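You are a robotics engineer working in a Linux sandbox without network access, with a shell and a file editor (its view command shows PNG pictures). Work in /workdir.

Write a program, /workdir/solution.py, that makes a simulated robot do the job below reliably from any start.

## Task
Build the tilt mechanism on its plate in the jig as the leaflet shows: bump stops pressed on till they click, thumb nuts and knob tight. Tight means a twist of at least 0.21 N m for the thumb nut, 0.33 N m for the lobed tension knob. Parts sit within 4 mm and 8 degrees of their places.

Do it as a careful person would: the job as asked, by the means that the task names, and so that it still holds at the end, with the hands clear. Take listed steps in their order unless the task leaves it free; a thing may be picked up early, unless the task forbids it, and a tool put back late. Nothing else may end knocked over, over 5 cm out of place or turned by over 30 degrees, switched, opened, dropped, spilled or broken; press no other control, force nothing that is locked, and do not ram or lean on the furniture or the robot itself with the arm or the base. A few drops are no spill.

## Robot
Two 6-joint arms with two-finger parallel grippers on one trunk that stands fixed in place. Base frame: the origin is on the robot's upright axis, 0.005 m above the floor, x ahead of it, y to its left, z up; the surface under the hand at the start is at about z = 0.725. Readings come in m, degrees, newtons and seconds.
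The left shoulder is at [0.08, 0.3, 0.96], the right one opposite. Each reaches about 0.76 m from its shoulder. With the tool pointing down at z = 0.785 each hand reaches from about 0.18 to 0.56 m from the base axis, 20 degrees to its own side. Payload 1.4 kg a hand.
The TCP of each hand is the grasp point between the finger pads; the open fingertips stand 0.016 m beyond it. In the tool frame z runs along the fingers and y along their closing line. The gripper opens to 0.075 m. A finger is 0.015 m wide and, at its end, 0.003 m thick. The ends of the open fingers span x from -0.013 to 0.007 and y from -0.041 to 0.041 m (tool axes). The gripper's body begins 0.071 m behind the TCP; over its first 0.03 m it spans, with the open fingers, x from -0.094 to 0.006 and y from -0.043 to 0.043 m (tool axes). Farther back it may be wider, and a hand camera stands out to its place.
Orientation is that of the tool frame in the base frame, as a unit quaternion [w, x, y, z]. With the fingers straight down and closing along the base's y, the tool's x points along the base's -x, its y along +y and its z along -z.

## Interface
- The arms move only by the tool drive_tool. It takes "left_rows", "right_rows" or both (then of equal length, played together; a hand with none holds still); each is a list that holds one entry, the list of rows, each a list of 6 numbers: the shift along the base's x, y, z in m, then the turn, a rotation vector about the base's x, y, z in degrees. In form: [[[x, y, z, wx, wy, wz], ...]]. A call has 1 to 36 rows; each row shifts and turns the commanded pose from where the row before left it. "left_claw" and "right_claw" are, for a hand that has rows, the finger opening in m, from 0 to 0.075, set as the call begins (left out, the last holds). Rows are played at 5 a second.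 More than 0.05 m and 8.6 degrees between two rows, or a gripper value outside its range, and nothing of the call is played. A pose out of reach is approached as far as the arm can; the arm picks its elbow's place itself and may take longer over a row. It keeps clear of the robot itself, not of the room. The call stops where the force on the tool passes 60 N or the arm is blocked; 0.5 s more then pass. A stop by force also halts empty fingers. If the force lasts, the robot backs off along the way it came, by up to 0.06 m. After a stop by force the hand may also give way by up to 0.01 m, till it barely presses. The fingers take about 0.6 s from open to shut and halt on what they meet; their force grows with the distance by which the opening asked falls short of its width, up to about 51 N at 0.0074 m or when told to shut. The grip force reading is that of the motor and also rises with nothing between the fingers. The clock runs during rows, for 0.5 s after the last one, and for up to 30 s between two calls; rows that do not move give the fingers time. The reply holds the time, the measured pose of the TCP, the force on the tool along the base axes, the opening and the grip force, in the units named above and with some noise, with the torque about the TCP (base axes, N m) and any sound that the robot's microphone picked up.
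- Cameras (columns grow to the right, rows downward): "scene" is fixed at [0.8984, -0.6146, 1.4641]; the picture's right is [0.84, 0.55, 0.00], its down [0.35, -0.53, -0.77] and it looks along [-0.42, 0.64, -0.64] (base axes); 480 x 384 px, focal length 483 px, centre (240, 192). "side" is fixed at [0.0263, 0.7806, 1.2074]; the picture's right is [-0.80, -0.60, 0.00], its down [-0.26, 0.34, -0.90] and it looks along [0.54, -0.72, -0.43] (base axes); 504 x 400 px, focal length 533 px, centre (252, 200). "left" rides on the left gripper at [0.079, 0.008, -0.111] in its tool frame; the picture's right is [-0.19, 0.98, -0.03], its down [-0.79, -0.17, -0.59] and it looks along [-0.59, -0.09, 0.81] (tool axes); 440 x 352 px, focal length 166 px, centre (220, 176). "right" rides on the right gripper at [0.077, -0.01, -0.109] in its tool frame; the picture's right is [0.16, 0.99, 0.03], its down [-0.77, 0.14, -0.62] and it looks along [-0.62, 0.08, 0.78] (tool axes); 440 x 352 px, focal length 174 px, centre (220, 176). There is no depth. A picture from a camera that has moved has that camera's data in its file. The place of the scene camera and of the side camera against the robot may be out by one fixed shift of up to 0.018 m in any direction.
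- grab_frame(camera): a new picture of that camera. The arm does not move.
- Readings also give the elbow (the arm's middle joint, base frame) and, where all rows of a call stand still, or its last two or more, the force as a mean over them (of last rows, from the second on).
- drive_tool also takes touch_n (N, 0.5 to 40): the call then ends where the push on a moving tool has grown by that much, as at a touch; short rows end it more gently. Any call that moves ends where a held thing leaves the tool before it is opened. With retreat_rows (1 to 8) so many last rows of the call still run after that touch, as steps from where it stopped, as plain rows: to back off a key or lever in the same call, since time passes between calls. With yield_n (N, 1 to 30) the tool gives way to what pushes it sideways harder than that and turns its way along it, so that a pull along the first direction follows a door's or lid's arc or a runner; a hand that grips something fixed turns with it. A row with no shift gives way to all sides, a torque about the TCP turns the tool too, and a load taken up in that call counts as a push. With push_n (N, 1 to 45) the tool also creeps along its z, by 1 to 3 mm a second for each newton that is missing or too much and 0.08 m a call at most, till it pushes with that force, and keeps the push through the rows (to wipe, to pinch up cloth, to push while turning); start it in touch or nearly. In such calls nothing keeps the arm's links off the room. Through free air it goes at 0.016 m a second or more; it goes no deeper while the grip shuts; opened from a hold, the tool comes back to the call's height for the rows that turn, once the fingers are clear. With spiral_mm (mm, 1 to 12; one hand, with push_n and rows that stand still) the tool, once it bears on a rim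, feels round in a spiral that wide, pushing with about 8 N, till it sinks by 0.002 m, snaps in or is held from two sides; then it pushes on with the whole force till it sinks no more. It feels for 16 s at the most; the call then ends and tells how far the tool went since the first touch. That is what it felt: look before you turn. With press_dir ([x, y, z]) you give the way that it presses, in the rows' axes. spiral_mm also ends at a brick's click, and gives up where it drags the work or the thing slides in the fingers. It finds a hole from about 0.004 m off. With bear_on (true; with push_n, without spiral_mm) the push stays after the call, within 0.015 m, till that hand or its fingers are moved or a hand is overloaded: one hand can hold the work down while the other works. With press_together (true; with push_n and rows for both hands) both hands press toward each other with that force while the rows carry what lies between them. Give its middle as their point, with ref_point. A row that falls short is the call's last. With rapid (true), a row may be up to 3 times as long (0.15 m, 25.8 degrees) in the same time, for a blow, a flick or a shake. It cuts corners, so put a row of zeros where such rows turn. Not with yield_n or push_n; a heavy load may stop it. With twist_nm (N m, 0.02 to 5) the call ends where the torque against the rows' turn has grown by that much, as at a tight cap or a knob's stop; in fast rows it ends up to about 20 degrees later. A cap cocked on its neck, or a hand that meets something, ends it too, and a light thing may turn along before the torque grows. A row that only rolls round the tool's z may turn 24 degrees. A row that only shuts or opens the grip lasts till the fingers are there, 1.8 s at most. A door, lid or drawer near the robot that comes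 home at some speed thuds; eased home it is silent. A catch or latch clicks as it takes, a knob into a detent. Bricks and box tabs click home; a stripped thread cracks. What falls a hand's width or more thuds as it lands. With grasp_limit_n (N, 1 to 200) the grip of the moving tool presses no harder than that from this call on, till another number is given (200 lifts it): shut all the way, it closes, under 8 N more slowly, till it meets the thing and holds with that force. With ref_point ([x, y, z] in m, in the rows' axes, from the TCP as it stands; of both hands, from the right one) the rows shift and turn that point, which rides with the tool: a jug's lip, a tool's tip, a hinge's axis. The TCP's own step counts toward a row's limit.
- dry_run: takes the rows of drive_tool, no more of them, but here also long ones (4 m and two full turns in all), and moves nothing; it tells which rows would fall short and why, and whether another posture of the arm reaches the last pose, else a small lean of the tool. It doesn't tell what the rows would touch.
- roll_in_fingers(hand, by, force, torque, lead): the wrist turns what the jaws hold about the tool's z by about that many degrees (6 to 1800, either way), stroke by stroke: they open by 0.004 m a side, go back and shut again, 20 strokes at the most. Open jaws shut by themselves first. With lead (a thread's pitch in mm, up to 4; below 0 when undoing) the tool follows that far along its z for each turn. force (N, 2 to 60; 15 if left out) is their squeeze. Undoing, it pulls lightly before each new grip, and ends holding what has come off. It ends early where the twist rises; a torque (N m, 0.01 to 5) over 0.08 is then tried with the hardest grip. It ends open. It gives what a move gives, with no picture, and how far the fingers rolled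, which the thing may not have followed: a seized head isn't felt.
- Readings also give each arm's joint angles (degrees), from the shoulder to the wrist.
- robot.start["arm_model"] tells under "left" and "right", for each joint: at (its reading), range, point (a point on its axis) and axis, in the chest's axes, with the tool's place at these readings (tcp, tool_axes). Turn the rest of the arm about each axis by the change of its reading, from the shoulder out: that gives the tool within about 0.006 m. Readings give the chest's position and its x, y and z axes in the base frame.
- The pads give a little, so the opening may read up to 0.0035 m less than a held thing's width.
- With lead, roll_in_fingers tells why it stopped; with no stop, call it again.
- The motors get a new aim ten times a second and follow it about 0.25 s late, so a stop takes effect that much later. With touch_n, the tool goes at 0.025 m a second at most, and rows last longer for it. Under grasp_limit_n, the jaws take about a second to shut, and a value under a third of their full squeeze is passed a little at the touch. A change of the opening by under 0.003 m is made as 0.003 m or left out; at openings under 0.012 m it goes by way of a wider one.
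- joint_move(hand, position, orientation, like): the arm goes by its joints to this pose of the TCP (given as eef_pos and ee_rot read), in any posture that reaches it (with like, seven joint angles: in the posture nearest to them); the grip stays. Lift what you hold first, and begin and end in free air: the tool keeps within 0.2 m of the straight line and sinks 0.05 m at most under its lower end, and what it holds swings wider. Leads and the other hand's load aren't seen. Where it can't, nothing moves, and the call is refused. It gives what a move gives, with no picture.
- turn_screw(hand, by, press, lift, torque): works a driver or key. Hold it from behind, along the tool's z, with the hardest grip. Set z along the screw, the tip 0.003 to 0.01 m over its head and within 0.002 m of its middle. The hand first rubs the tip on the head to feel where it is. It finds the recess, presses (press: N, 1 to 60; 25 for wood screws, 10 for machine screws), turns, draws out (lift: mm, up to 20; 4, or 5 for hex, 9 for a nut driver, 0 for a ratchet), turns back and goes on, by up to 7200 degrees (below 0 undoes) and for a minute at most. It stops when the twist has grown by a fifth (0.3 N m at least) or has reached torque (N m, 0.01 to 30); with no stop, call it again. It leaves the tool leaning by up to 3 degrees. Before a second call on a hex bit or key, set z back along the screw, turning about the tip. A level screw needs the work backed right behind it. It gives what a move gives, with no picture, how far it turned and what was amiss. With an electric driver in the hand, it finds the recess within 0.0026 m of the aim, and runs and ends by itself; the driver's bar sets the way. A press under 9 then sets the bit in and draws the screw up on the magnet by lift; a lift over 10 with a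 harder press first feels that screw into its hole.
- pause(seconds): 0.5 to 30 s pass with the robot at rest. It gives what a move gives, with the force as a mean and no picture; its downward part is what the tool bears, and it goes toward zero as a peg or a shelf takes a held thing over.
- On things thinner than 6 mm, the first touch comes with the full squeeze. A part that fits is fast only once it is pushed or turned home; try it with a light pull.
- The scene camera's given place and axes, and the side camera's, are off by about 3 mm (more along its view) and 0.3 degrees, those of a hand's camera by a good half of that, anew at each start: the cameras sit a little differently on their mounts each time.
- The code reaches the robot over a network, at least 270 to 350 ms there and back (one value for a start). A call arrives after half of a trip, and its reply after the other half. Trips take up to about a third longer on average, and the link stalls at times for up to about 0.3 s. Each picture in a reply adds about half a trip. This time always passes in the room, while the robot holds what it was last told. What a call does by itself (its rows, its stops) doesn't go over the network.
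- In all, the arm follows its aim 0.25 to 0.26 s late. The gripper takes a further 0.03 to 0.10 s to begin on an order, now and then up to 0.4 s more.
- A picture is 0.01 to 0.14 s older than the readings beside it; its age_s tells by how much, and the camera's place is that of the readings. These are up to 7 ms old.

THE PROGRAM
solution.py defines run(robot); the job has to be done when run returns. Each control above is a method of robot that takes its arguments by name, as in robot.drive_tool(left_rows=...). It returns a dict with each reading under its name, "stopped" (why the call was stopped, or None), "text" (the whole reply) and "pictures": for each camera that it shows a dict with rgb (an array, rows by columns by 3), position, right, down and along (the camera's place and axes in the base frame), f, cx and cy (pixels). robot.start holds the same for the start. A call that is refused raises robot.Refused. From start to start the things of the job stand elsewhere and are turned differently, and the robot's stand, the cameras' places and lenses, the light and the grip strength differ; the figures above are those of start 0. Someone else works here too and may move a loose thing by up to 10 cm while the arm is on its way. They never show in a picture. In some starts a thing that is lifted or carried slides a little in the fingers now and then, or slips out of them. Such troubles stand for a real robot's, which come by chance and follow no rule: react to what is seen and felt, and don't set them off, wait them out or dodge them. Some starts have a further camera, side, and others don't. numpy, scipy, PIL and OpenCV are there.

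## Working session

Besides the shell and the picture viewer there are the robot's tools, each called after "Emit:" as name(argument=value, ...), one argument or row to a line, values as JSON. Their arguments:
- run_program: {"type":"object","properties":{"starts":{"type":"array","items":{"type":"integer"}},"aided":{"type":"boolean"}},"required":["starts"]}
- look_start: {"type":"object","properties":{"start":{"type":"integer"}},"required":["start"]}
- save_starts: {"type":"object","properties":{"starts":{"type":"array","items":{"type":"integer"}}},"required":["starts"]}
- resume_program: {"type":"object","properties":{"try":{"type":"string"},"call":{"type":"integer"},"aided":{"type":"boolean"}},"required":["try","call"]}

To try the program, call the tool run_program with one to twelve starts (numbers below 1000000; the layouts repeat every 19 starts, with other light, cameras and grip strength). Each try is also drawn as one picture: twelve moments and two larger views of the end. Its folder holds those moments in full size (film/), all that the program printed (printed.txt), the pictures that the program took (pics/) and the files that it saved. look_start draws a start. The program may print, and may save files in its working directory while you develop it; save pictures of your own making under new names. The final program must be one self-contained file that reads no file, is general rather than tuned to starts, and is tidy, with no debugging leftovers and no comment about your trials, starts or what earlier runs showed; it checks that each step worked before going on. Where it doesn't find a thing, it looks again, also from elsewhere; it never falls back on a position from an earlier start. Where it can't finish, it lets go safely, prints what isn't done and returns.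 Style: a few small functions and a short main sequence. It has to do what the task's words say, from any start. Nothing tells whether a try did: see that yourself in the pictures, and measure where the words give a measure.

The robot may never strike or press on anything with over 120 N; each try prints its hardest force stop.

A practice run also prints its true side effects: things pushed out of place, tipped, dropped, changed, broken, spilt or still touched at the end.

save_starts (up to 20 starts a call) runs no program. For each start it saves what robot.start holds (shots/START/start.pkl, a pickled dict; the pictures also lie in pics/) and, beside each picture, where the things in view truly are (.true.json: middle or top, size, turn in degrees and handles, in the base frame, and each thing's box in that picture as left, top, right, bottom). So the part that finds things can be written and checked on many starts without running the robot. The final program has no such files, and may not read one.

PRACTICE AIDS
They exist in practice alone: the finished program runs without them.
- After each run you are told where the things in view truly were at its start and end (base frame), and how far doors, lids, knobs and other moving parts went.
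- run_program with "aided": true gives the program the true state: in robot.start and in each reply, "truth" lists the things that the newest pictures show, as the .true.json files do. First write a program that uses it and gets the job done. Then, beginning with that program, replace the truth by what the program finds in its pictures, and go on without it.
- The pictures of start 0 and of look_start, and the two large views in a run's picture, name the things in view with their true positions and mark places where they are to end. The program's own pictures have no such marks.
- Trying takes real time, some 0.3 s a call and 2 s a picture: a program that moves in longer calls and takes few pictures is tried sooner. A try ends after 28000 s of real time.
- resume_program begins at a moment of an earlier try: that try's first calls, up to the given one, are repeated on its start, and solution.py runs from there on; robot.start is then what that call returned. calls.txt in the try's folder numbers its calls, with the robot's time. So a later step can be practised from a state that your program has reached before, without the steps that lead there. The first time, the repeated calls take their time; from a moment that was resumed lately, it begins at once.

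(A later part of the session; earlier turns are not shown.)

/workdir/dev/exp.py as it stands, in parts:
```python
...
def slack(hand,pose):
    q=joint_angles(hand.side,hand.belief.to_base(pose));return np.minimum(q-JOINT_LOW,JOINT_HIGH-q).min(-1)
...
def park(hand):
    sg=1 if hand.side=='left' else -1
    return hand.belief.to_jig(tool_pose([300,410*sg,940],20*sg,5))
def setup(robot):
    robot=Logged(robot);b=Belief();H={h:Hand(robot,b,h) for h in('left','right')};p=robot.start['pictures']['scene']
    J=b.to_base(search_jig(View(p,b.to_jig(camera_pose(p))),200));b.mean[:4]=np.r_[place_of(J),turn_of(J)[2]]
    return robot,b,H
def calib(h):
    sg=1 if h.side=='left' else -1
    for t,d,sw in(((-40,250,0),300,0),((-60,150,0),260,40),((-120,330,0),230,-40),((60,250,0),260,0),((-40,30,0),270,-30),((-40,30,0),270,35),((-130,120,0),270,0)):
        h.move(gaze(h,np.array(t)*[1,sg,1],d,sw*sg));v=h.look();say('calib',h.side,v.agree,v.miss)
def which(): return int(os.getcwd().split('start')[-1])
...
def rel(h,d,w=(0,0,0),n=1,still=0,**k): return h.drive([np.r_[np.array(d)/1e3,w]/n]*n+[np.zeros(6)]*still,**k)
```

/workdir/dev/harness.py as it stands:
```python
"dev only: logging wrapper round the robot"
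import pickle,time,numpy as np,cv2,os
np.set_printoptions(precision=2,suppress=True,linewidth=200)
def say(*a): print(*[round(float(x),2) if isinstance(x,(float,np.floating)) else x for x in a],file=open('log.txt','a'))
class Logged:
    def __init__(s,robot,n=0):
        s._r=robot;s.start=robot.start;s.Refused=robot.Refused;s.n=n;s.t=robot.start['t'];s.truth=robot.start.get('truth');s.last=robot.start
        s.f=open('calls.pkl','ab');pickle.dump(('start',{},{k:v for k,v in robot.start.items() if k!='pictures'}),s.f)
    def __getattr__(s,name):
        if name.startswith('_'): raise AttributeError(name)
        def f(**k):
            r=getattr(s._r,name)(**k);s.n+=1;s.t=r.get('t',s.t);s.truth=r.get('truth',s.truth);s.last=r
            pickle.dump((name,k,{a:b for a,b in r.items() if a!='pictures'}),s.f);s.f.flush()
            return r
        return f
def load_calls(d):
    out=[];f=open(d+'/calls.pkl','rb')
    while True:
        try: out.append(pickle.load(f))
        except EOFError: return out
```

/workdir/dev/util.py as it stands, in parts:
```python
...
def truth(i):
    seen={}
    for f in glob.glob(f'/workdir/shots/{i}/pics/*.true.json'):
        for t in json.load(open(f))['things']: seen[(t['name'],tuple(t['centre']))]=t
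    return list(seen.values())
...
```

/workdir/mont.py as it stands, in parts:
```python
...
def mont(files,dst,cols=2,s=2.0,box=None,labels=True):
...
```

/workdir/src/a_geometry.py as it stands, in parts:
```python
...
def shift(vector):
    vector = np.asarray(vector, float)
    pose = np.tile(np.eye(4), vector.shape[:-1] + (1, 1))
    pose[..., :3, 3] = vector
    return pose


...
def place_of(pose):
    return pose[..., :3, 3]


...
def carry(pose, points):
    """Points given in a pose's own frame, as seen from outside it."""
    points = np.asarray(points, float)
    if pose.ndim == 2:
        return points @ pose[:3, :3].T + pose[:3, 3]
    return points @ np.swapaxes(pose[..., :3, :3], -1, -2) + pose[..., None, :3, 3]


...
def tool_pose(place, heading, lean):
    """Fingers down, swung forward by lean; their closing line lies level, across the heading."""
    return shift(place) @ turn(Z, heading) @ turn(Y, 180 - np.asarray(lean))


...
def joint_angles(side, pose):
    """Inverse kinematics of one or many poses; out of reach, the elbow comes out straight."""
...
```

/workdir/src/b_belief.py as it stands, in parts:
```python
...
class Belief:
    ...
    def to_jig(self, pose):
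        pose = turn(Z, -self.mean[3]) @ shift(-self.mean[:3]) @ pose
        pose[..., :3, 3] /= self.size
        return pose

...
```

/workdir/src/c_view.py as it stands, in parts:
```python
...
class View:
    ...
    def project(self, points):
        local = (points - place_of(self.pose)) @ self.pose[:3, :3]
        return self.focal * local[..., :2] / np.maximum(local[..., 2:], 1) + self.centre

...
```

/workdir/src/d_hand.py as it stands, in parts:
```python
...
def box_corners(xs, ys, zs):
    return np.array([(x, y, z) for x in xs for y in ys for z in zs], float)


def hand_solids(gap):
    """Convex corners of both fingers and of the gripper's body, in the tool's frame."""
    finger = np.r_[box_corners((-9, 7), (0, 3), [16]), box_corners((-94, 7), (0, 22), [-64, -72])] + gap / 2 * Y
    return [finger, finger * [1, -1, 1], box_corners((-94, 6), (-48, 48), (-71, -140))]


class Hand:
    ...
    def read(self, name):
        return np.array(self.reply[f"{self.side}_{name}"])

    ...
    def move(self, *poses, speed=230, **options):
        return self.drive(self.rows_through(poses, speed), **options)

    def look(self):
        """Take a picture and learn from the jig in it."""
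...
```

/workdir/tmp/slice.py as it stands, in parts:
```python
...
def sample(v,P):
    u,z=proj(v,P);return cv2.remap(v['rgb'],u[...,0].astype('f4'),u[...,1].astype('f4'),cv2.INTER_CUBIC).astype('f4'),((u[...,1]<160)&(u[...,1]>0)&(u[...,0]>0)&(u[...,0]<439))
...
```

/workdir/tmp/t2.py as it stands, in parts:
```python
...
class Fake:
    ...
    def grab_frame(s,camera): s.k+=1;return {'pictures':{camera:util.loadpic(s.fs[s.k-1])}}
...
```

View /workdir/start0/pics/000_scene.png

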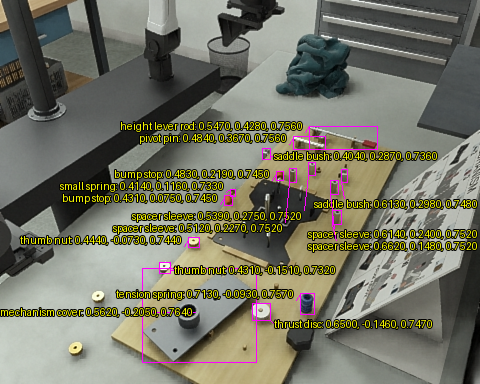

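View /workdir/leaflet.png

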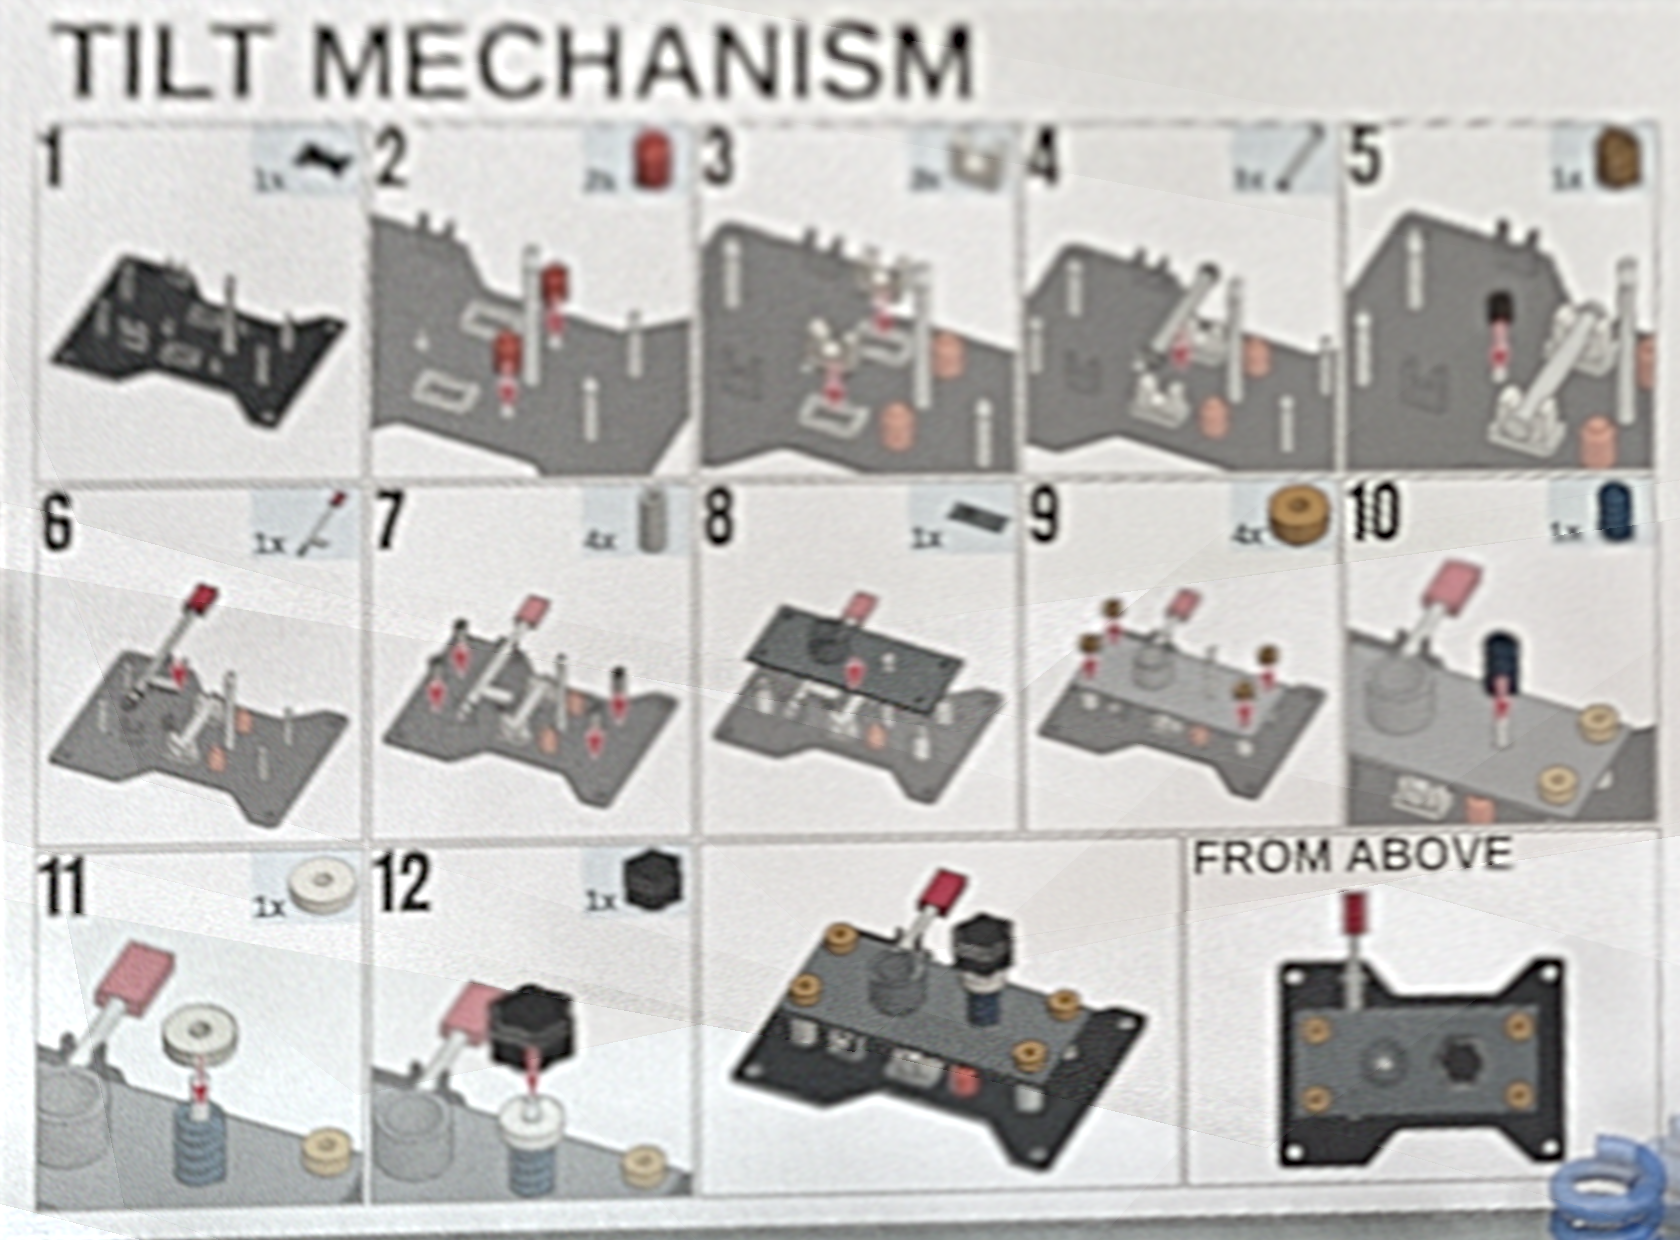

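```bash
cd /workdir && ls runs/007_start1 runs/007_start1/pics && cat mont.py && cat tmp/slice.py && python -c "
import pickle
d=pickle.load(open('runs/007_start1/shape0.pkl','rb'));print(type(d),[type(x) for x in d] if not isinstance(d,dict) else d.keys())"
```

```text
runs/007_start1:
calls.pkl
calls.txt
film
film.png
log.txt
pics
printed.txt
shape-60.pkl
shape-90.pkl
shape0.pkl
solution.py

runs/007_start1/pics:
000_left.json
000_left.png
000_right.json
000_right.png
000_scene.json
000_scene.png
000_side.json
000_side.png
003_left.json
003_left.png
006_left.json
006_left.png
009_left.json
009_left.png
011_left.json
011_left.png
014_left.json
014_left.png
016_left.json
016_left.png
019_left.json
019_left.png
021_left.json
021_left.png
024_scene.json
024_scene.png
026_left.json
026_left.png
027_scene.json
027_scene.png
032_right.json
032_right.png
035_right.json
035_right.png
037_right.json
037_right.png
040_right.json
040_right.png
042_right.json
042_right.png
045_right.json
045_right.png
047_right.json
047_right.png
051_left.json
051_left.png
054_right.json
054_right.png
056_left.json
056_left.png
058_right.json
058_right.png
061_left.json
061_left.png
063_right.json
063_right.png
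import sys,cv2,numpy as np,os
def mont(files,dst,cols=2,s=2.0,box=None,labels=True):
    ims=[]
    for f in files:
        im=cv2.imread(f) if isinstance(f,str) else f
        if box: im=im[box[1]:box[3],box[0]:box[2]]
        im=cv2.resize(im,None,fx=s,fy=s,interpolation=cv2.INTER_CUBIC)
        if labels and isinstance(f,str): cv2.putText(im,os.path.basename(f)[:-4],(4,16),0,0.55,(0,255,255),1)
        ims.append(im)
    H=max(i.shape[0] for i in ims);W=max(i.shape[1] for i in ims)
    ims=[cv2.copyMakeBorder(i,0,H-i.shape[0],0,W-i.shape[1],0) for i in ims]
    while len(ims)%cols: ims.append(ims[0]*0)
    cv2.imwrite(dst,np.vstack([np.hstack(ims[i:i+cols]) for i in range(0,len(ims),cols)]))
if __name__=='__main__':
    import argparse
    p=argparse.ArgumentParser();p.add_argument('files',nargs='+');p.add_argument('-c',type=int,default=2);p.add_argument('-s',type=float,default=2);p.add_argument('-o',default='/workdir/tmp/a.png');p.add_argument('-b',type=int,nargs=4)
    a=p.parse_args();mont(a.files,a.o,a.c,a.s,a.b)
import sys;sys.path.insert(0,'/workdir/dev');sys.path.insert(0,'/workdir')
from ba import *
from mont import mont
V,B,G=pickle.load(open('/workdir/tmp/ba.pkl','rb'))
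for v in V: v['c']=v['c']/.9583
def good(v,P,lim=.6):
    if not v['hand'] or v['n']<25 or 'H' not in v: return False
    u,z=proj(v,P)
    if not(z>.03 and 5<u[0]<435 and 5<u[1]<150): return False
    q=(P-v['c'])@v['R'].T;Js=[]
    for n in np.eye(2):
        gw=np.r_[n,-(n@q[:2])/q[2]]*v['f']/q[2]@v['R'];Js.append(np.r_[-gw,np.cross(gw,P-v['c'])])
    J=np.array(Js);C=J@np.linalg.inv(v['H']+np.eye(6))@J.T
    return np.sqrt(np.trace(C))*z/v['f']*1e3<lim
def sample(v,P):
    u,z=proj(v,P);return cv2.remap(v['rgb'],u[...,0].astype('f4'),u[...,1].astype('f4'),cv2.INTER_CUBIC).astype('f4'),((u[...,1]<160)&(u[...,1]>0)&(u[...,0]>0)&(u[...,0]<439))
def cut(c,a,b,half,K=10,starts=None,el=(0,90),tick=5,gam=.7,lim=.6,az=None):
    "mean picture on plane through c (mm); a: right axis (None = facing camera), b: up axis"
    c=np.array(c,float);hx,hy=half;vv,uu=np.mgrid[-hy*K:hy*K+1,-hx*K:hx*K+1]/K;acc=0;ws=1e-9;n=0
    for v in V:
        if starts and v['start'] not in starts or not good(v,c*1e-3,lim): continue
        d=v['c']-c*1e-3;e=np.degrees(np.arcsin(d[2]/np.linalg.norm(d)))
        if not el[0]<=e<=el[1]: continue
        aa=np.array(a,float) if a is not None else np.array([-d[1],d[0],0])/np.hypot(d[0],d[1])
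        w=(v['f']/proj(v,c*1e-3)[1]/1000)**3
        if a is not None: w*=abs(np.cross(aa,b)@d/np.linalg.norm(d))**2
        im,m=sample(v,(c+uu[...,None]*aa-vv[...,None]*np.array(b))*1e-3);acc=acc+im*(m*w)[...,None];ws=ws+m*w;n+=1
    if n==0: return np.zeros((*uu.shape,3),'u1')
    im=(np.clip(acc/ws[...,None]/255,0,1)**gam*255).astype('u1')[...,::-1].copy()
    for t in range(-hx//tick*tick,hx+1,tick):
        for s in range(-hy//tick*tick,hy+1,tick): cv2.circle(im,((t+hx)*K,(s+hy)*K),2 if t==0 or s==0 else 1,(0,255,0) if t or s else (0,0,255),-1)
    cv2.putText(im,'%g,%g,%g n%d'%(*c,n),(2,12),0,.42,(0,255,255));return im
def plan(c,half=(15,15),**k): return cut(c,[0,-1,0],[1,0,0],half,**k)
def bill(c,half=(15,15),**k): return cut(c,None,[0,0,1],half,**k)
if __name__=='__main__':
    ims=[plan((x,-3,8),(20,15),el=(35,90),K=8) for x in(-29,29)]+[plan((-27,-33,12),(20,15),K=8),plan((27,-33,12),(20,15),K=8),plan((0,27,12),(20,15),K=8)]
    ims+=[plan((x,y,48),(20,15),K=8) for x in(-27,27) for y in(-80,80)]+[plan((0,-34,97),(20,15),K=8)]
    ims+=[plan((x,y,3.7),(20,15),K=8) for x,y in((-27,80),(-27,-80),(0,-34),(-30,51),(67,51))]
    mont(ims,'/workdir/tmp/a.png',5,1)Traceback (most recent call last):
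  File "<string>", line 3, in <module>
    d=pickle.load(open('runs/007_start1/shape0.pkl','rb'));print(type(d),[type(x) for x in d] if not isinstance(d,dict) else d.keys())
ModuleNotFoundError: No module named 'c_view'
```

```bash
cd /workdir && grep -n -B8 -A3 "shape" runs/007_start1/solution.py; cat > tmp/v1.py <<'E'
import sys;sys.path[:0]=['/workdir/src','/workdir/dev','/workdir']
from d_hand import *
from mont import mont
import pickle
ims=[]
for a in (0,-60,-90):
    d=pickle.load(open(f'/workdir/runs/007_start1/shape{a}.pkl','rb'));print([type(x) for x in d])
    v=[x for x in d if isinstance(x,View)][0];T=[x for x in d if isinstance(x,np.ndarray)][0];s=[x for x in d if np.isscalar(x)]
    s=s[0] if s else .95
    im=cv2.resize(v.rgb[...,::-1].astype('u1'),None,fx=3,fy=3,interpolation=cv2.INTER_CUBIC)
    for so in hand_solids(30)+[box_corners((66,92),(-5,21),(-97,-123))]:
        px=(v.project(carry(T,so/s))+.5)*3-.5
        cv2.polylines(im,[cv2.convexHull(px.round().astype('i4'))],True,(0,255,0),1)
    ims.append(im[:700,300:1020][::-1,::-1])
mont(ims,'/workdir/tmp/a.png',3,.9)
E
python tmp/v1.py
```

```text
16-            for i in range(5): rel(L,(0,0,6),still=2);rep(L,'up')
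17-            rel(L,(0,0,-30),n=6,touch_n=4);rep(L,'touch');rel(L,(0,0,0),n=3);rep(L,'still');rel(L,(0,0,15),still=2);rep(L,'up')
18-    if k==1:
19-        T=tool_pose((-100,240,90),-5,65);L.move(T,gap=0);L.look();L.move(T);rep(L,'hover',T);robot.grab_frame(camera='scene')
20-        rel(L,(0,0,-75),n=15,touch_n=5);L.look();rep(L,'touch');say('cam',place_of(L.pose@b.seat('left',L.mount)));robot.grab_frame(camera='scene');rel(L,(0,0,120),n=4)
21-        L.move(park(L));calib(R);R.move(park(R))
22-        for hd,gap in((0,75),(-60,75),(-90,20)):
23-            T=tool_pose((-170,60,130),hd,0);L.move(T,gap=gap);L.look()
24:            R.move(tool_pose((-170,-60,190),90,55));v=R.look();pickle.dump((v,L.pose,L.gap,b.size,b.seat('left',L.mount)),open('shape%d.pkl'%hd,'wb'))
25-    if k in(0,9):
26-        for ln in range(5,45,5):
27-            T=tool_pose((-30,4,5),0,ln)@shift([-4,0,-17])
[<class 'c_view.View'>, <class 'numpy.ndarray'>, <class 'numpy.float64'>, <class 'numpy.float64'>, <class 'numpy.ndarray'>]
[<class 'c_view.View'>, <class 'numpy.ndarray'>, <class 'numpy.float64'>, <class 'numpy.float64'>, <class 'numpy.ndarray'>]
[<class 'c_view.View'>, <class 'numpy.ndarray'>, <class 'numpy.float64'>, <class 'numpy.float64'>, <class 'numpy.ndarray'>]
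```

View /workdir/tmp/a.png

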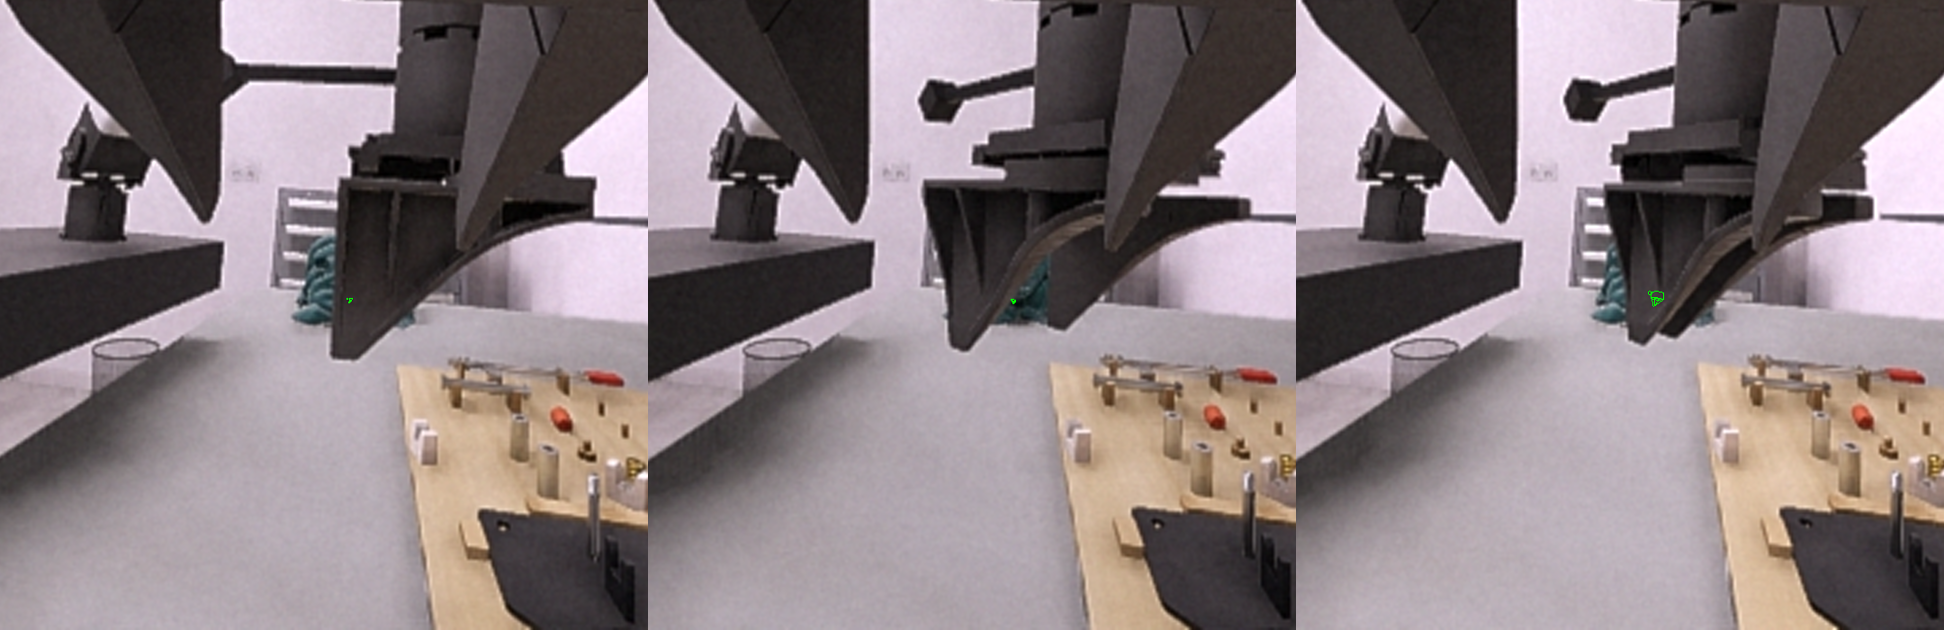

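```bash
cd /workdir && cut -c1-260 runs/007_start1/log.txt | grep -v calib; cat > tmp/v1.py <<'E'
import sys;sys.path[:0]=['/workdir/src','/workdir/dev','/workdir']
from d_hand import *
from mont import mont
import pickle
ims=[]
for a,fn in ((0,lambda u,w:np.stack([u,0*u-37.5,w],-1)),(-90,lambda u,w:np.stack([0*u+7,u,w],-1)),(-90,lambda u,w:np.stack([0*u-44,u,w],-1))):
    v,T,gap,s,seat=pickle.load(open(f'/workdir/runs/007_start1/shape{a}.pkl','rb'))
    print(gap*s,carry(inv(T),place_of(v.pose))*s)
    w,u=np.mgrid[-150:25:.25,-110:100:.25] if a==0 else np.mgrid[-150:25:.25,-70:70:.25]
    im=sample(v.rgb,v.project(carry(T,fn(u,w)/s)),cv2.INTER_CUBIC);im=((im/255).clip(0,1)**.55*255).astype('u1')[...,::-1].copy()
    for x in range(-100,101,10):
        for z in range(-150,25,10): cv2.circle(im,(int((x-u[0,0])*4),int((z+150)*4)),3 if x%50==0 and z%50==0 else 1,(0,255,0) if x or z else (0,0,255),-1)
    ims.append(im)
cv2.imwrite('/workdir/tmp/a.png',np.hstack(ims))
E
python tmp/v1.py
```

```text
hover n18 t30.6 at [-100.9   241.38   89.55] [-0.9   1.38 -0.45 -0.01  0.19  0.02] F [ 0.   0.1 -2.7] M [ 0.03 -0.09 -0.04] gap 0.0 gf 37.0  ["left joints allow a turn about the tool's z of: [120.0, -100.0]"]
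touch n21 t32.3 at [-100.7   241.04   89.02]  F [ 0.4  0.6 -1. ] M [-0.03 -0.01 -0.03] gap 0.0 gf 36.8 stopped in row 2 (left hand): the force on the tool changed by as much as was asked; the commanded pose now lies on the row's line, as far along as the tool 
cam [-243.46  260.2    61.39]
70.1 [ -10.49276145 -254.48727463  -47.31887241]
19.2 [-176.72637319 -181.61671946  -50.76090794]
19.2 [-176.72637319 -181.61671946  -50.76090794]
```

View /workdir/tmp/a.png

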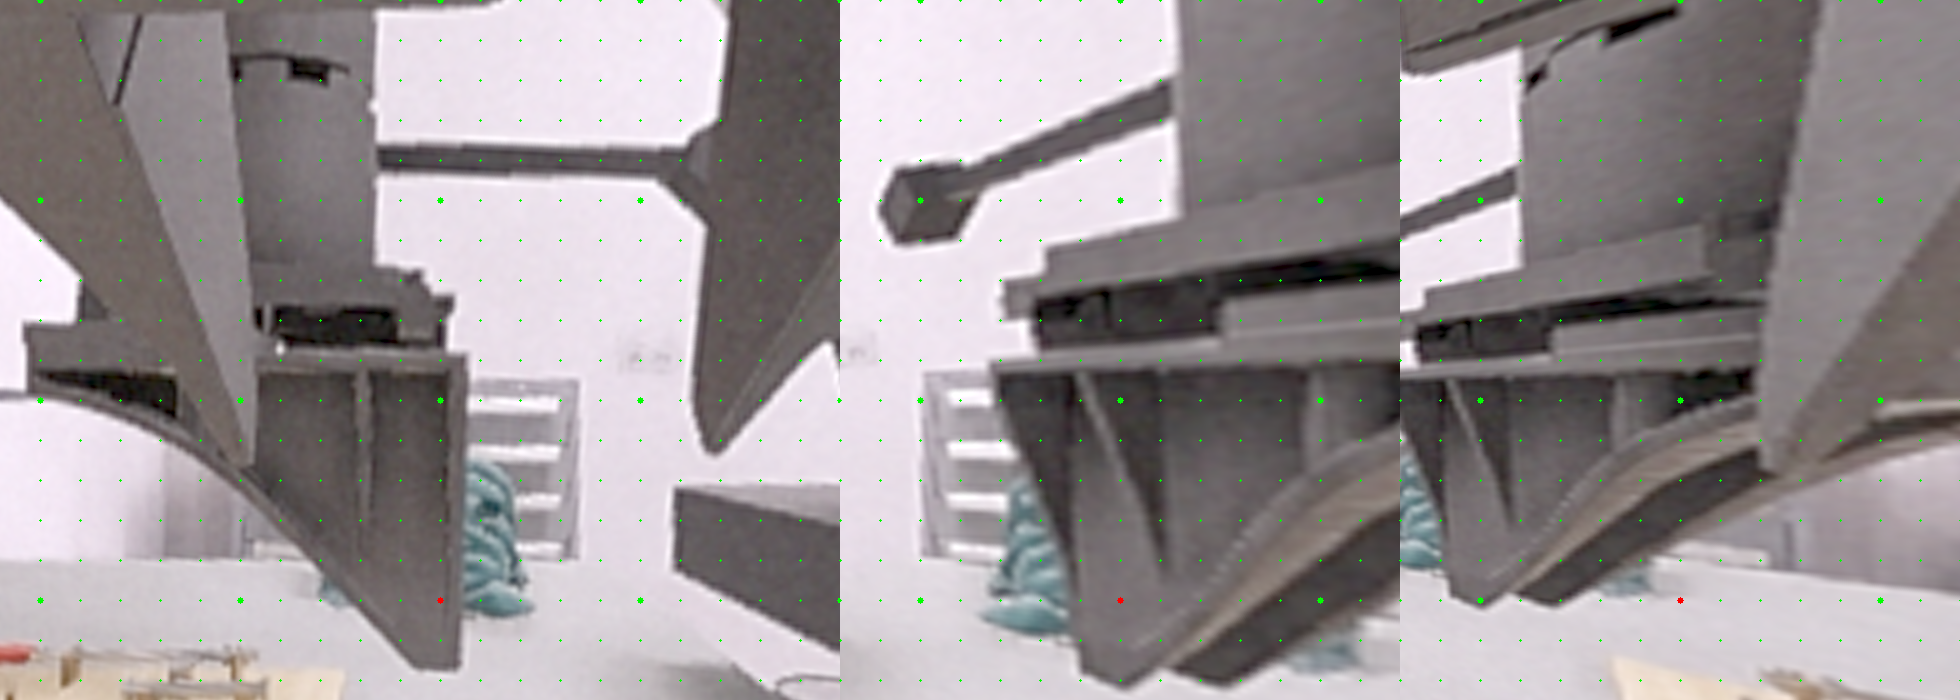

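```bash
cd /workdir && cat tmp/t2.py; python - <<'E'
import sys;sys.path[:0]=['/workdir/dev']
from util import *
for t in truth(0): print(t)
print(json.load(open('shots/0/pics/000_scene.true.json')).keys())
E
```

```text
import sys,pickle,time,glob;sys.path[:0]=['/workdir/src','/workdir/dev','/workdir']
from d_hand import *
import util;from mont import mont
np.set_printoptions(precision=2,suppress=True,linewidth=200)
# coarse search on all starts
for i in range(1):
    st=pickle.load(open(f'shots/{i}/start.pkl','rb'));b=Belief();p=st['pictures']['scene'];t=time.time()
    v=View(p,b.to_jig(camera_pose(p)));J=b.to_base(search_jig(v,200));o,R,s=util.true_board(i);o=o+R@[.009,0,0]
    print(i,place_of(J)-o*1e3,round(turn_of(J)[2]-np.degrees(np.arctan2(R[1,0],R[0,0])),1),end=' | ')
print(time.time()-t)
class Fake:
    def __init__(s,run):
        s.log=pickle.load(open(run+'/log.pkl','rb'));s.fs=sorted(f for f in glob.glob(run+'/pics/*.png') if '/000_' not in f);s.k=0
        s.start=dict(s.log[0][1]);s.start['pictures']={c:util.loadpic(f'{run}/pics/000_{c}') for c in('left','right','scene')}
    def grab_frame(s,camera): s.k+=1;return {'pictures':{camera:util.loadpic(s.fs[s.k-1])}}
ims=[]
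for i in (0,3,7,9,13,16):
    r=Fake(f'runs/005_start{i}');b=Belief();H={h:Hand(r,b,h) for h in('left','right')};p=r.start['pictures']['scene']
    J=b.to_base(search_jig(View(p,b.to_jig(camera_pose(p))),200));b.mean[:4]=np.r_[place_of(J),turn_of(J)[2]];t=time.time();out=[]
    for l in r.log[1:]:
        if l[0]=='drive_tool':
            for h in H.values(): h.take(l[2])
        elif l[0]=='grab_frame':
            c=l[1]['camera']
            if c not in H: r.k+=1;continue
            v=H[c].look();out.append('%.1f'%norm(v.miss[:3]+np.cross(np.radians(v.miss[3:]),place_of(H[c].pose-v.pose))))
            if len(out) in(1,14): ims.append(np.uint8(v.rgb[...,::-1]*(0.5+.5*v.free[...,None]))+0)
    o,R,s=util.true_board(i);o=o+R@[.009,0,0]
    print(i,'%.2fs/pic'%((time.time()-t)/len(out)),' '.join(out));print('  jig',b.mean[:3]-o*1e3,b.mean[3:4],'%.4f %.4f'%(b.size,s*.9583),np.sqrt(np.diag(b.cover))[:5]*[1,1,1,1,100])
    for k in H: print('  ',*b.errors(k)[:5].round(1))
mont(ims,'tmp/a.png',4,1)
{'name': 'saddle bush', 'centre': [0.404, 0.287, 0.736], 'size': [0.024, 0.012, 0.022], 'yaw': 99.0, 'tilt': 0, 'foot_top_z': [0.725, 0.747], 'box': [216, 142, 226, 152]}
{'name': 'saddle bush', 'centre': [0.613, 0.298, 0.748], 'size': [0.024, 0.012, 0.022], 'yaw': 118.0, 'tilt': 0, 'foot_top_z': [0.737, 0.759], 'box': [229, 202, 238, 212]}
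{'name': 'pivot pin', 'centre': [0.484, 0.367, 0.756], 'size': [0.014, 0.083, 0.014], 'yaw': -86.0, 'tilt': 9, 'foot_top_z': [0.748, 0.764], 'box': [249, 158, 257, 185]}
{'name': 'small spring', 'centre': [0.414, 0.116, 0.733], 'size': [0.013, 0.013, 0.015], 'yaw': 56.0, 'tilt': 0, 'foot_top_z': [0.725, 0.74]}
{'name': 'height lever rod', 'centre': [0.547, 0.428, 0.756], 'size': [0.044, 0.182, 0.014], 'yaw': -86.0, 'tilt': 0, 'foot_top_z': [0.749, 0.763], 'box': [266, 173, 279, 209]}
{'name': 'spacer sleeve', 'centre': [0.539, 0.275, 0.752], 'size': [0.014, 0.014, 0.03], 'yaw': 7.0, 'tilt': 0, 'foot_top_z': [0.737, 0.767], 'box': [221, 186, 226, 196]}
{'name': 'spacer sleeve', 'centre': [0.512, 0.227, 0.752], 'size': [0.014, 0.014, 0.03], 'yaw': 34.0, 'tilt': 0, 'foot_top_z': [0.737, 0.767], 'box': [203, 181, 208, 191]}
{'name': 'spacer sleeve', 'centre': [0.614, 0.24, 0.752], 'size': [0.014, 0.014, 0.03], 'yaw': 105.0, 'tilt': 0, 'foot_top_z': [0.737, 0.767], 'box': [213, 205, 218, 215]}
{'name': 'spacer sleeve', 'centre': [0.662, 0.148, 0.752], 'size': [0.014, 0.014, 0.03], 'yaw': 53.0, 'tilt': 0, 'foot_top_z': [0.737, 0.767]}
{'name': 'mechanism cover', 'centre': [0.562, -0.205, 0.764], 'size': [0.195, 0.083, 0.03], 'yaw': 79.0, 'tilt': 0, 'foot_top_z': [0.749, 0.779], 'box': [40, 205, 113, 226]}
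{'name': 'tension spring', 'centre': [0.713, -0.093, 0.757], 'size': [0.023, 0.023, 0.039], 'yaw': 16.0, 'tilt': 0, 'foot_top_z': [0.737, 0.777]}
{'name': 'thrust disc', 'centre': [0.65, -0.146, 0.747], 'size': [0.032, 0.032, 0.008], 'yaw': -86.0, 'tilt': 0, 'foot_top_z': [0.743, 0.751], 'box': [104, 226, 115, 233]}
{'name': 'bump stop', 'centre': [0.483, 0.219, 0.745], 'size': [0.016, 0.016, 0.021], 'yaw': -157.0, 'tilt': 90, 'foot_top_z': [0.737, 0.753], 'box': [197, 173, 205, 181]}
{'name': 'bump stop', 'centre': [0.431, 0.075, 0.745], 'size': [0.016, 0.016, 0.021], 'yaw': -132.0, 'tilt': 90, 'foot_top_z': [0.737, 0.753], 'box': [142, 164, 150, 172]}
{'name': 'thumb nut', 'centre': [0.431, -0.151, 0.732], 'size': [0.022, 0.022, 0.013], 'yaw': -64.0, 'tilt': 0, 'foot_top_z': [0.725, 0.738], 'box': [67, 173, 77, 181]}
{'name': 'thumb nut', 'centre': [0.444, -0.073, 0.744], 'size': [0.022, 0.022, 0.013], 'yaw': 139.0, 'tilt': 0, 'foot_top_z': [0.737, 0.75], 'box': [93, 176, 103, 184]}
dict_keys(['time_s', 'things'])
```

```bash
cd /workdir && cat > solution.py <<'E'
import sys;sys.path.insert(0,'/workdir/dev')
from exp import *
def run(robot):
    robot,b,H=setup(robot);L,R=H['left'],H['right'];k=which()
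    R.move(park(R));calib(L)
    leans={1:(0,-25,-35),2:(0,-45,-60),5:(0,52,62),6:(0,75,35)}[k]
    for ln in leans:
        hd=90 if ln<0 else (0 if ln==0 else 70)
        p=place_of(b.to_jig(shift([270,150 if ln<0 else 330,0])));p[2]=TABLE+(90 if abs(ln)>40 else 45)
        if ln>0: hd=-80;p=place_of(b.to_jig(shift([290,20,0])));p[2]=TABLE+90
        T=tool_pose(p,hd,ln);say('lean',ln,'slack',slack(L,T),slack(L,shift([0,0,-60])@T))
        L.move(shift([0,0,60])@T,gap=20);L.move(T);L.look();L.move(T);z0=place_of(L.pose)[2];out=[]
        for i in range(1,22):
            rel(L,(0,0,-5*b.size),n=2);P=L.pose;z=place_of(P)[2];lag=z-(z0-5*i)
            tip=carry(P,np.array([[-6,10,16],[6,10,16],[79,8,-110],[-100,10,-52],[-45,10,-25]])/b.size)[:,2]
            out.append('%.1f/%.1f'%((z-TABLE)*b.size,lag))
            if lag>8: break
        say(' tcp/lag',*out[-6:]);say(' tip-,tip+,cam,wedge,mid',(tip-TABLE)*b.size,L.read('force'),L.reply['stopped'])
        robot.grab_frame(camera='scene')
        rel(L,(0,0,120),n=4)
E
python - <<'E'
import sys;sys.path.insert(0,'/workdir/dev')
from exp import *
for ln,hd,p in ((-25,90,(270,150)),(-45,90,(270,150)),(-60,90,(270,150)),(52,-80,(290,20)),(75,-80,(290,20)),(62,-50,(330,100)),(75,-40,(380,100))):
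    print(ln,joint_angles('left',tool_pose([*p,750],hd,ln)))
E
```

```text
-25 [ -10.66   25.67  151.28   -1.88   24.54 -101.74]
-45 [ -0.22  39.94 149.22  -9.38  45.   -90.31]
-60 [  4.53  52.48 143.26  -7.95  59.69 -81.  ]
52 [-39.89  31.9  146.97 -43.25  30.51  27.41]
75 [-32.98  56.32 152.47 -97.33  44.96  15.52]
62 [-28.62  43.73 161.93 -85.94  18.77  10.41]
75 [ -26.8    60.34  154.55 -109.5    12.74    3.47]
```

```bash
cd /workdir && sed -i 's/if ln>0: hd=-80;p=place_of(b.to_jig(shift(\[290,20,0\])))/if ln>0: hd=-68;p=place_of(b.to_jig(shift([270,-160 if ln>40 else 0,0])))/; s/6:(0,75,35)/6:(0,72,35)/' solution.py && python - <<'E'
import sys;sys.path.insert(0,'/workdir/dev')
from exp import *
from util import truth
for ln,hd,p in ((52,-68,(270,-160)),(62,-68,(270,-160)),(72,-68,(270,-160))):
    print(ln,joint_angles('left',tool_pose([*p,750],hd,ln)))
for i in (1,2,5,6): print(i,[(t['name'][:6],t['centre'][:2]) for t in truth(i) if t['centre'][0]<.4])
E
```

```text
52 [-64.8016  45.2551 116.0121 -33.2239   2.5199   1.9704]
62 [-64.6136  48.4225 122.9096 -53.2906   2.9896   1.5913]
72 [-64.4406  54.6959 126.5117 -73.1751   3.385    1.1012]
1 []
2 [('bump s', [0.398, 0.038]), ('thumb ', [0.396, -0.154])]
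5 [('spacer', [0.366, 0.153]), ('bump s', [0.399, 0.214]), ('bump s', [0.392, 0.178]), ('thumb ', [0.387, 0.094]), ('thumb ', [0.372, -0.166])]
6 []
```

Emit:
run_program(
  starts=[1,2,5,6],
)

```text
start 1: the program ran to its end; ended at 78 s after 56 calls; force stops 0; side effects: none; picture: runs/009_start1/film.png
truly, at the start (base frame, m): saddle bush middle [0.549, 0.166, 0.752], turned 137.0 degrees; saddle bush middle [0.423, 0.182, 0.752], turned -71.0 degrees; pivot pin middle [0.481, 0.292, 0.759], turned 94.0 degrees; small spring middle [0.567, 0.196, 0.749], turned -120.0 degrees; height lever rod middle [0.541, 0.35, 0.759], turned -86.0 degrees; spacer sleeve middle [0.492, 0.203, 0.756], turned -3.0 degrees; spacer sleeve middle [0.5, 0.159, 0.756], turned -175.0 degrees; spacer sleeve middle [0.692, 0.024, 0.756], turned -56.0 degrees; spacer sleeve middle [0.704, -0.084, 0.756], turned -104.0 degrees; mechanism cover middle [0.552, -0.248, 0.767], turned 92.0 degrees; tension spring middle [0.649, 0.051, 0.76], turned -95.0 degrees; thrust disc middle [0.635, -0.196, 0.751], turned -86.0 degrees; bump stop middle [0.647, 0.311, 0.749], turned -69.0 degrees; bump stop middle [0.54, 0.266, 0.749], turned -106.0 degrees; thumb nut middle [0.438, -0.177, 0.748], turned 10.0 degrees; thumb nut middle [0.46, -0.147, 0.748], turned 126.0 degrees
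truly, at the end (base frame, m): saddle bush middle [0.549, 0.166, 0.752], turned 137.0 degrees; saddle bush middle [0.423, 0.182, 0.752], turned -71.0 degrees; pivot pin middle [0.481, 0.292, 0.759], turned 94.0 degrees; small spring middle [0.567, 0.196, 0.749], turned -120.0 degrees; height lever rod middle [0.541, 0.35, 0.759], turned -86.0 degrees; spacer sleeve middle [0.492, 0.203, 0.756], turned -3.0 degrees; spacer sleeve middle [0.5, 0.159, 0.756], turned -175.0 degrees; spacer sleeve middle [0.692, 0.024, 0.756], turned -56.0 degrees; spacer sleeve middle [0.704, -0.084, 0.756], turned -104.0 degrees; mechanism cover middle [0.552, -0.248, 0.767], turned 92.0 degrees; tension spring middle [0.649, 0.051, 0.76], turned -95.0 degrees; thrust disc middle [0.635, -0.196, 0.751], turned -86.0 degrees; bump stop middle [0.647, 0.311, 0.749], turned -69.0 degrees; bump stop middle [0.54, 0.266, 0.749], turned -106.0 degrees; thumb nut middle [0.438, -0.177, 0.748], turned 10.0 degrees; thumb nut middle [0.46, -0.147, 0.748], turned 126.0 degrees

start 2: the program ran to its end; ended at 86 s after 64 calls; force stops 0; side effects: none; picture: runs/009_start2/film.png
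truly, at the start (base frame, m): saddle bush middle [0.415, -0.102, 0.761], turned -108.0 degrees; saddle bush middle [0.594, 0.381, 0.761], turned 106.0 degrees; pivot pin middle [0.441, 0.36, 0.769], turned 95.0 degrees; small spring middle [0.492, 0.25, 0.758], turned -90.0 degrees; height lever rod middle [0.503, 0.424, 0.769], turned -85.0 degrees; spacer sleeve middle [0.642, 0.345, 0.765], turned 101.0 degrees; spacer sleeve middle [0.436, 0.218, 0.765], turned -143.0 degrees; spacer sleeve middle [0.621, 0.255, 0.765], turned 67.0 degrees; spacer sleeve middle [0.639, 0.065, 0.765], turned -145.0 degrees; mechanism cover middle [0.527, -0.216, 0.777], turned 89.0 degrees; tension spring middle [0.645, 0.002, 0.77], turned -180.0 degrees; thrust disc middle [0.617, -0.153, 0.76], turned -85.0 degrees; bump stop middle [0.398, 0.038, 0.758], turned 98.0 degrees; bump stop middle [0.441, 0.271, 0.758], turned 25.0 degrees; thumb nut middle [0.625, -0.244, 0.757], turned -23.0 degrees; thumb nut middle [0.396, -0.154, 0.745], turned 55.0 degrees
truly, at the end (base frame, m): saddle bush middle [0.415, -0.102, 0.761], turned -108.0 degrees; saddle bush middle [0.594, 0.381, 0.761], turned 106.0 degrees; pivot pin middle [0.441, 0.36, 0.769], turned 95.0 degrees; small spring middle [0.492, 0.25, 0.758], turned -90.0 degrees; height lever rod middle [0.503, 0.424, 0.769], turned -85.0 degrees; spacer sleeve middle [0.642, 0.345, 0.765], turned 101.0 degrees; spacer sleeve middle [0.436, 0.218, 0.765], turned -143.0 degrees; spacer sleeve middle [0.621, 0.255, 0.765], turned 67.0 degrees; spacer sleeve middle [0.639, 0.065, 0.765], turned -145.0 degrees; mechanism cover middle [0.527, -0.216, 0.777], turned 89.0 degrees; tension spring middle [0.645, 0.002, 0.77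], turned -180.0 degrees; thrust disc middle [0.617, -0.153, 0.76], turned -85.0 degrees; bump stop middle [0.398, 0.038, 0.758], turned 98.0 degrees; bump stop middle [0.441, 0.271, 0.758], turned 25.0 degrees; thumb nut middle [0.625, -0.244, 0.757], turned -23.0 degrees; thumb nut middle [0.396, -0.154, 0.745], turned 55.0 degrees

start 5: the program ran to its end; ended at 95 s after 72 calls; force stops 0; side effects: none; picture: runs/009_start5/film.png
truly, at the start (base frame, m): saddle bush middle [0.606, 0.326, 0.753], turned 104.0 degrees; saddle bush middle [0.457, 0.221, 0.753], turned 92.0 degrees; pivot pin middle [0.448, 0.343, 0.76], turned -88.0 degrees; small spring middle [0.402, 0.261, 0.749], turned -111.0 degrees; height lever rod middle [0.513, 0.403, 0.76], turned -88.0 degrees; spacer sleeve middle [0.635, 0.316, 0.756], turned 75.0 degrees; spacer sleeve middle [0.366, 0.153, 0.745], turned 7.0 degrees; spacer sleeve middle [0.656, -0.004, 0.756], turned 110.0 degrees; spacer sleeve middle [0.566, -0.125, 0.756], turned -102.0 degrees; mechanism cover middle [0.497, -0.231, 0.768], turned 124.0 degrees; tension spring middle [0.651, -0.089, 0.761], turned -152.0 degrees; thrust disc middle [0.6, -0.18, 0.752], turned -88.0 degrees; bump stop middle [0.399, 0.214, 0.75], turned 174.0 degrees; bump stop middle [0.392, 0.178, 0.75], turned -128.0 degrees; thumb nut middle [0.387, 0.094, 0.748], turned 57.0 degrees; thumb nut middle [0.372, -0.166, 0.736], turned 87.0 degrees
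truly, at the end (base frame, m): saddle bush middle [0.606, 0.326, 0.753], turned 104.0 degrees; saddle bush middle [0.457, 0.221, 0.753], turned 92.0 degrees; pivot pin middle [0.448, 0.343, 0.76], turned -88.0 degrees; small spring middle [0.402, 0.261, 0.749], turned -111.0 degrees; height lever rod middle [0.513, 0.403, 0.76], turned -88.0 degrees; spacer sleeve middle [0.635, 0.316, 0.756], turned 75.0 degrees; spacer sleeve middle [0.366, 0.153, 0.745], turned 7.0 degrees; spacer sleeve middle [0.656, -0.004, 0.756], turned 110.0 degrees; spacer sleeve middle [0.566, -0.125, 0.756], turned -102.0 degrees; mechanism cover middle [0.497, -0.231, 0.768], turned 124.0 degrees; tension spring middle [0.651, -0.089, 0.761], turned -152.0 degrees; thrust disc middle [0.6, -0.18, 0.752], turned -88.0 degrees; bump stop middle [0.399, 0.214, 0.75], turned 174.0 degrees; bump stop middle [0.392, 0.178, 0.75], turned -128.0 degrees; thumb nut middle [0.387, 0.094, 0.748], turned 57.0 degrees; thumb nut middle [0.372, -0.166, 0.736], turned 87.0 degrees

start 6: the program ran to its end; ended at 86 s after 66 calls; force stops 0; side effects: none; picture: runs/009_start6/film.png
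truly, at the start (base frame, m): saddle bush middle [0.64, 0.251, 0.758], turned -172.0 degrees; saddle bush middle [0.554, 0.21, 0.758], turned -155.0 degrees; pivot pin middle [0.467, 0.295, 0.766], turned -87.0 degrees; small spring middle [0.414, 0.079, 0.754], turned 49.0 degrees; height lever rod middle [0.53, 0.355, 0.766], turned -87.0 degrees; spacer sleeve middle [0.528, 0.164, 0.762], turned -139.0 degrees; spacer sleeve middle [0.416, 0.215, 0.762], turned -55.0 degrees; spacer sleeve middle [0.621, 0.204, 0.762], turned 35.0 degrees; spacer sleeve middle [0.646, 0.178, 0.762], turned 143.0 degrees; mechanism cover middle [0.525, -0.236, 0.773], turned 95.0 degrees; tension spring middle [0.681, 0.088, 0.767], turned 172.0 degrees; thrust disc middle [0.624, -0.214, 0.757], turned -87.0 degrees; bump stop middle [0.406, 0.16, 0.755], turned 142.0 degrees; bump stop middle [0.666, 0.29, 0.755], turned -163.0 degrees; thumb nut middle [0.444, -0.18, 0.753], turned -3.0 degrees; thumb nut middle [0.418, -0.106, 0.753], turned 141.0 degrees
truly, at the end (base frame, m): saddle bush middle [0.64, 0.251, 0.758], turned -172.0 degrees; saddle bush middle [0.554, 0.21, 0.758], turned -155.0 degrees; pivot pin middle [0.467, 0.295, 0.766], turned -87.0 degrees; small spring middle [0.414, 0.079, 0.754], turned 49.0 degrees; height lever rod middle [0.53, 0.355, 0.766], turned -87.0 degrees; spacer sleeve middle [0.528, 0.164, 0.762], turned -139.0 degrees; spacer sleeve middle [0.416, 0.215, 0.762], turned -55.0 degrees; spacer sleeve middle [0.621, 0.204, 0.762], turned 35.0 degrees; spacer sleeve middle [0.646, 0.178, 0.762], turned 143.0 degrees; mechanism cover middle [0.525, -0.236, 0.773], turned 95.0 degrees; tension spring middle [0.681, 0.088, 0.767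], turned 172.0 degrees; thrust disc middle [0.624, -0.214, 0.757], turned -87.0 degrees; bump stop middle [0.406, 0.16, 0.755], turned 142.0 degrees; bump stop middle [0.666, 0.29, 0.755], turned -163.0 degrees; thumb nut middle [0.444, -0.18, 0.753], turned -3.0 degrees; thumb nut middle [0.418, -0.106, 0.753], turned 141.0 degrees
```

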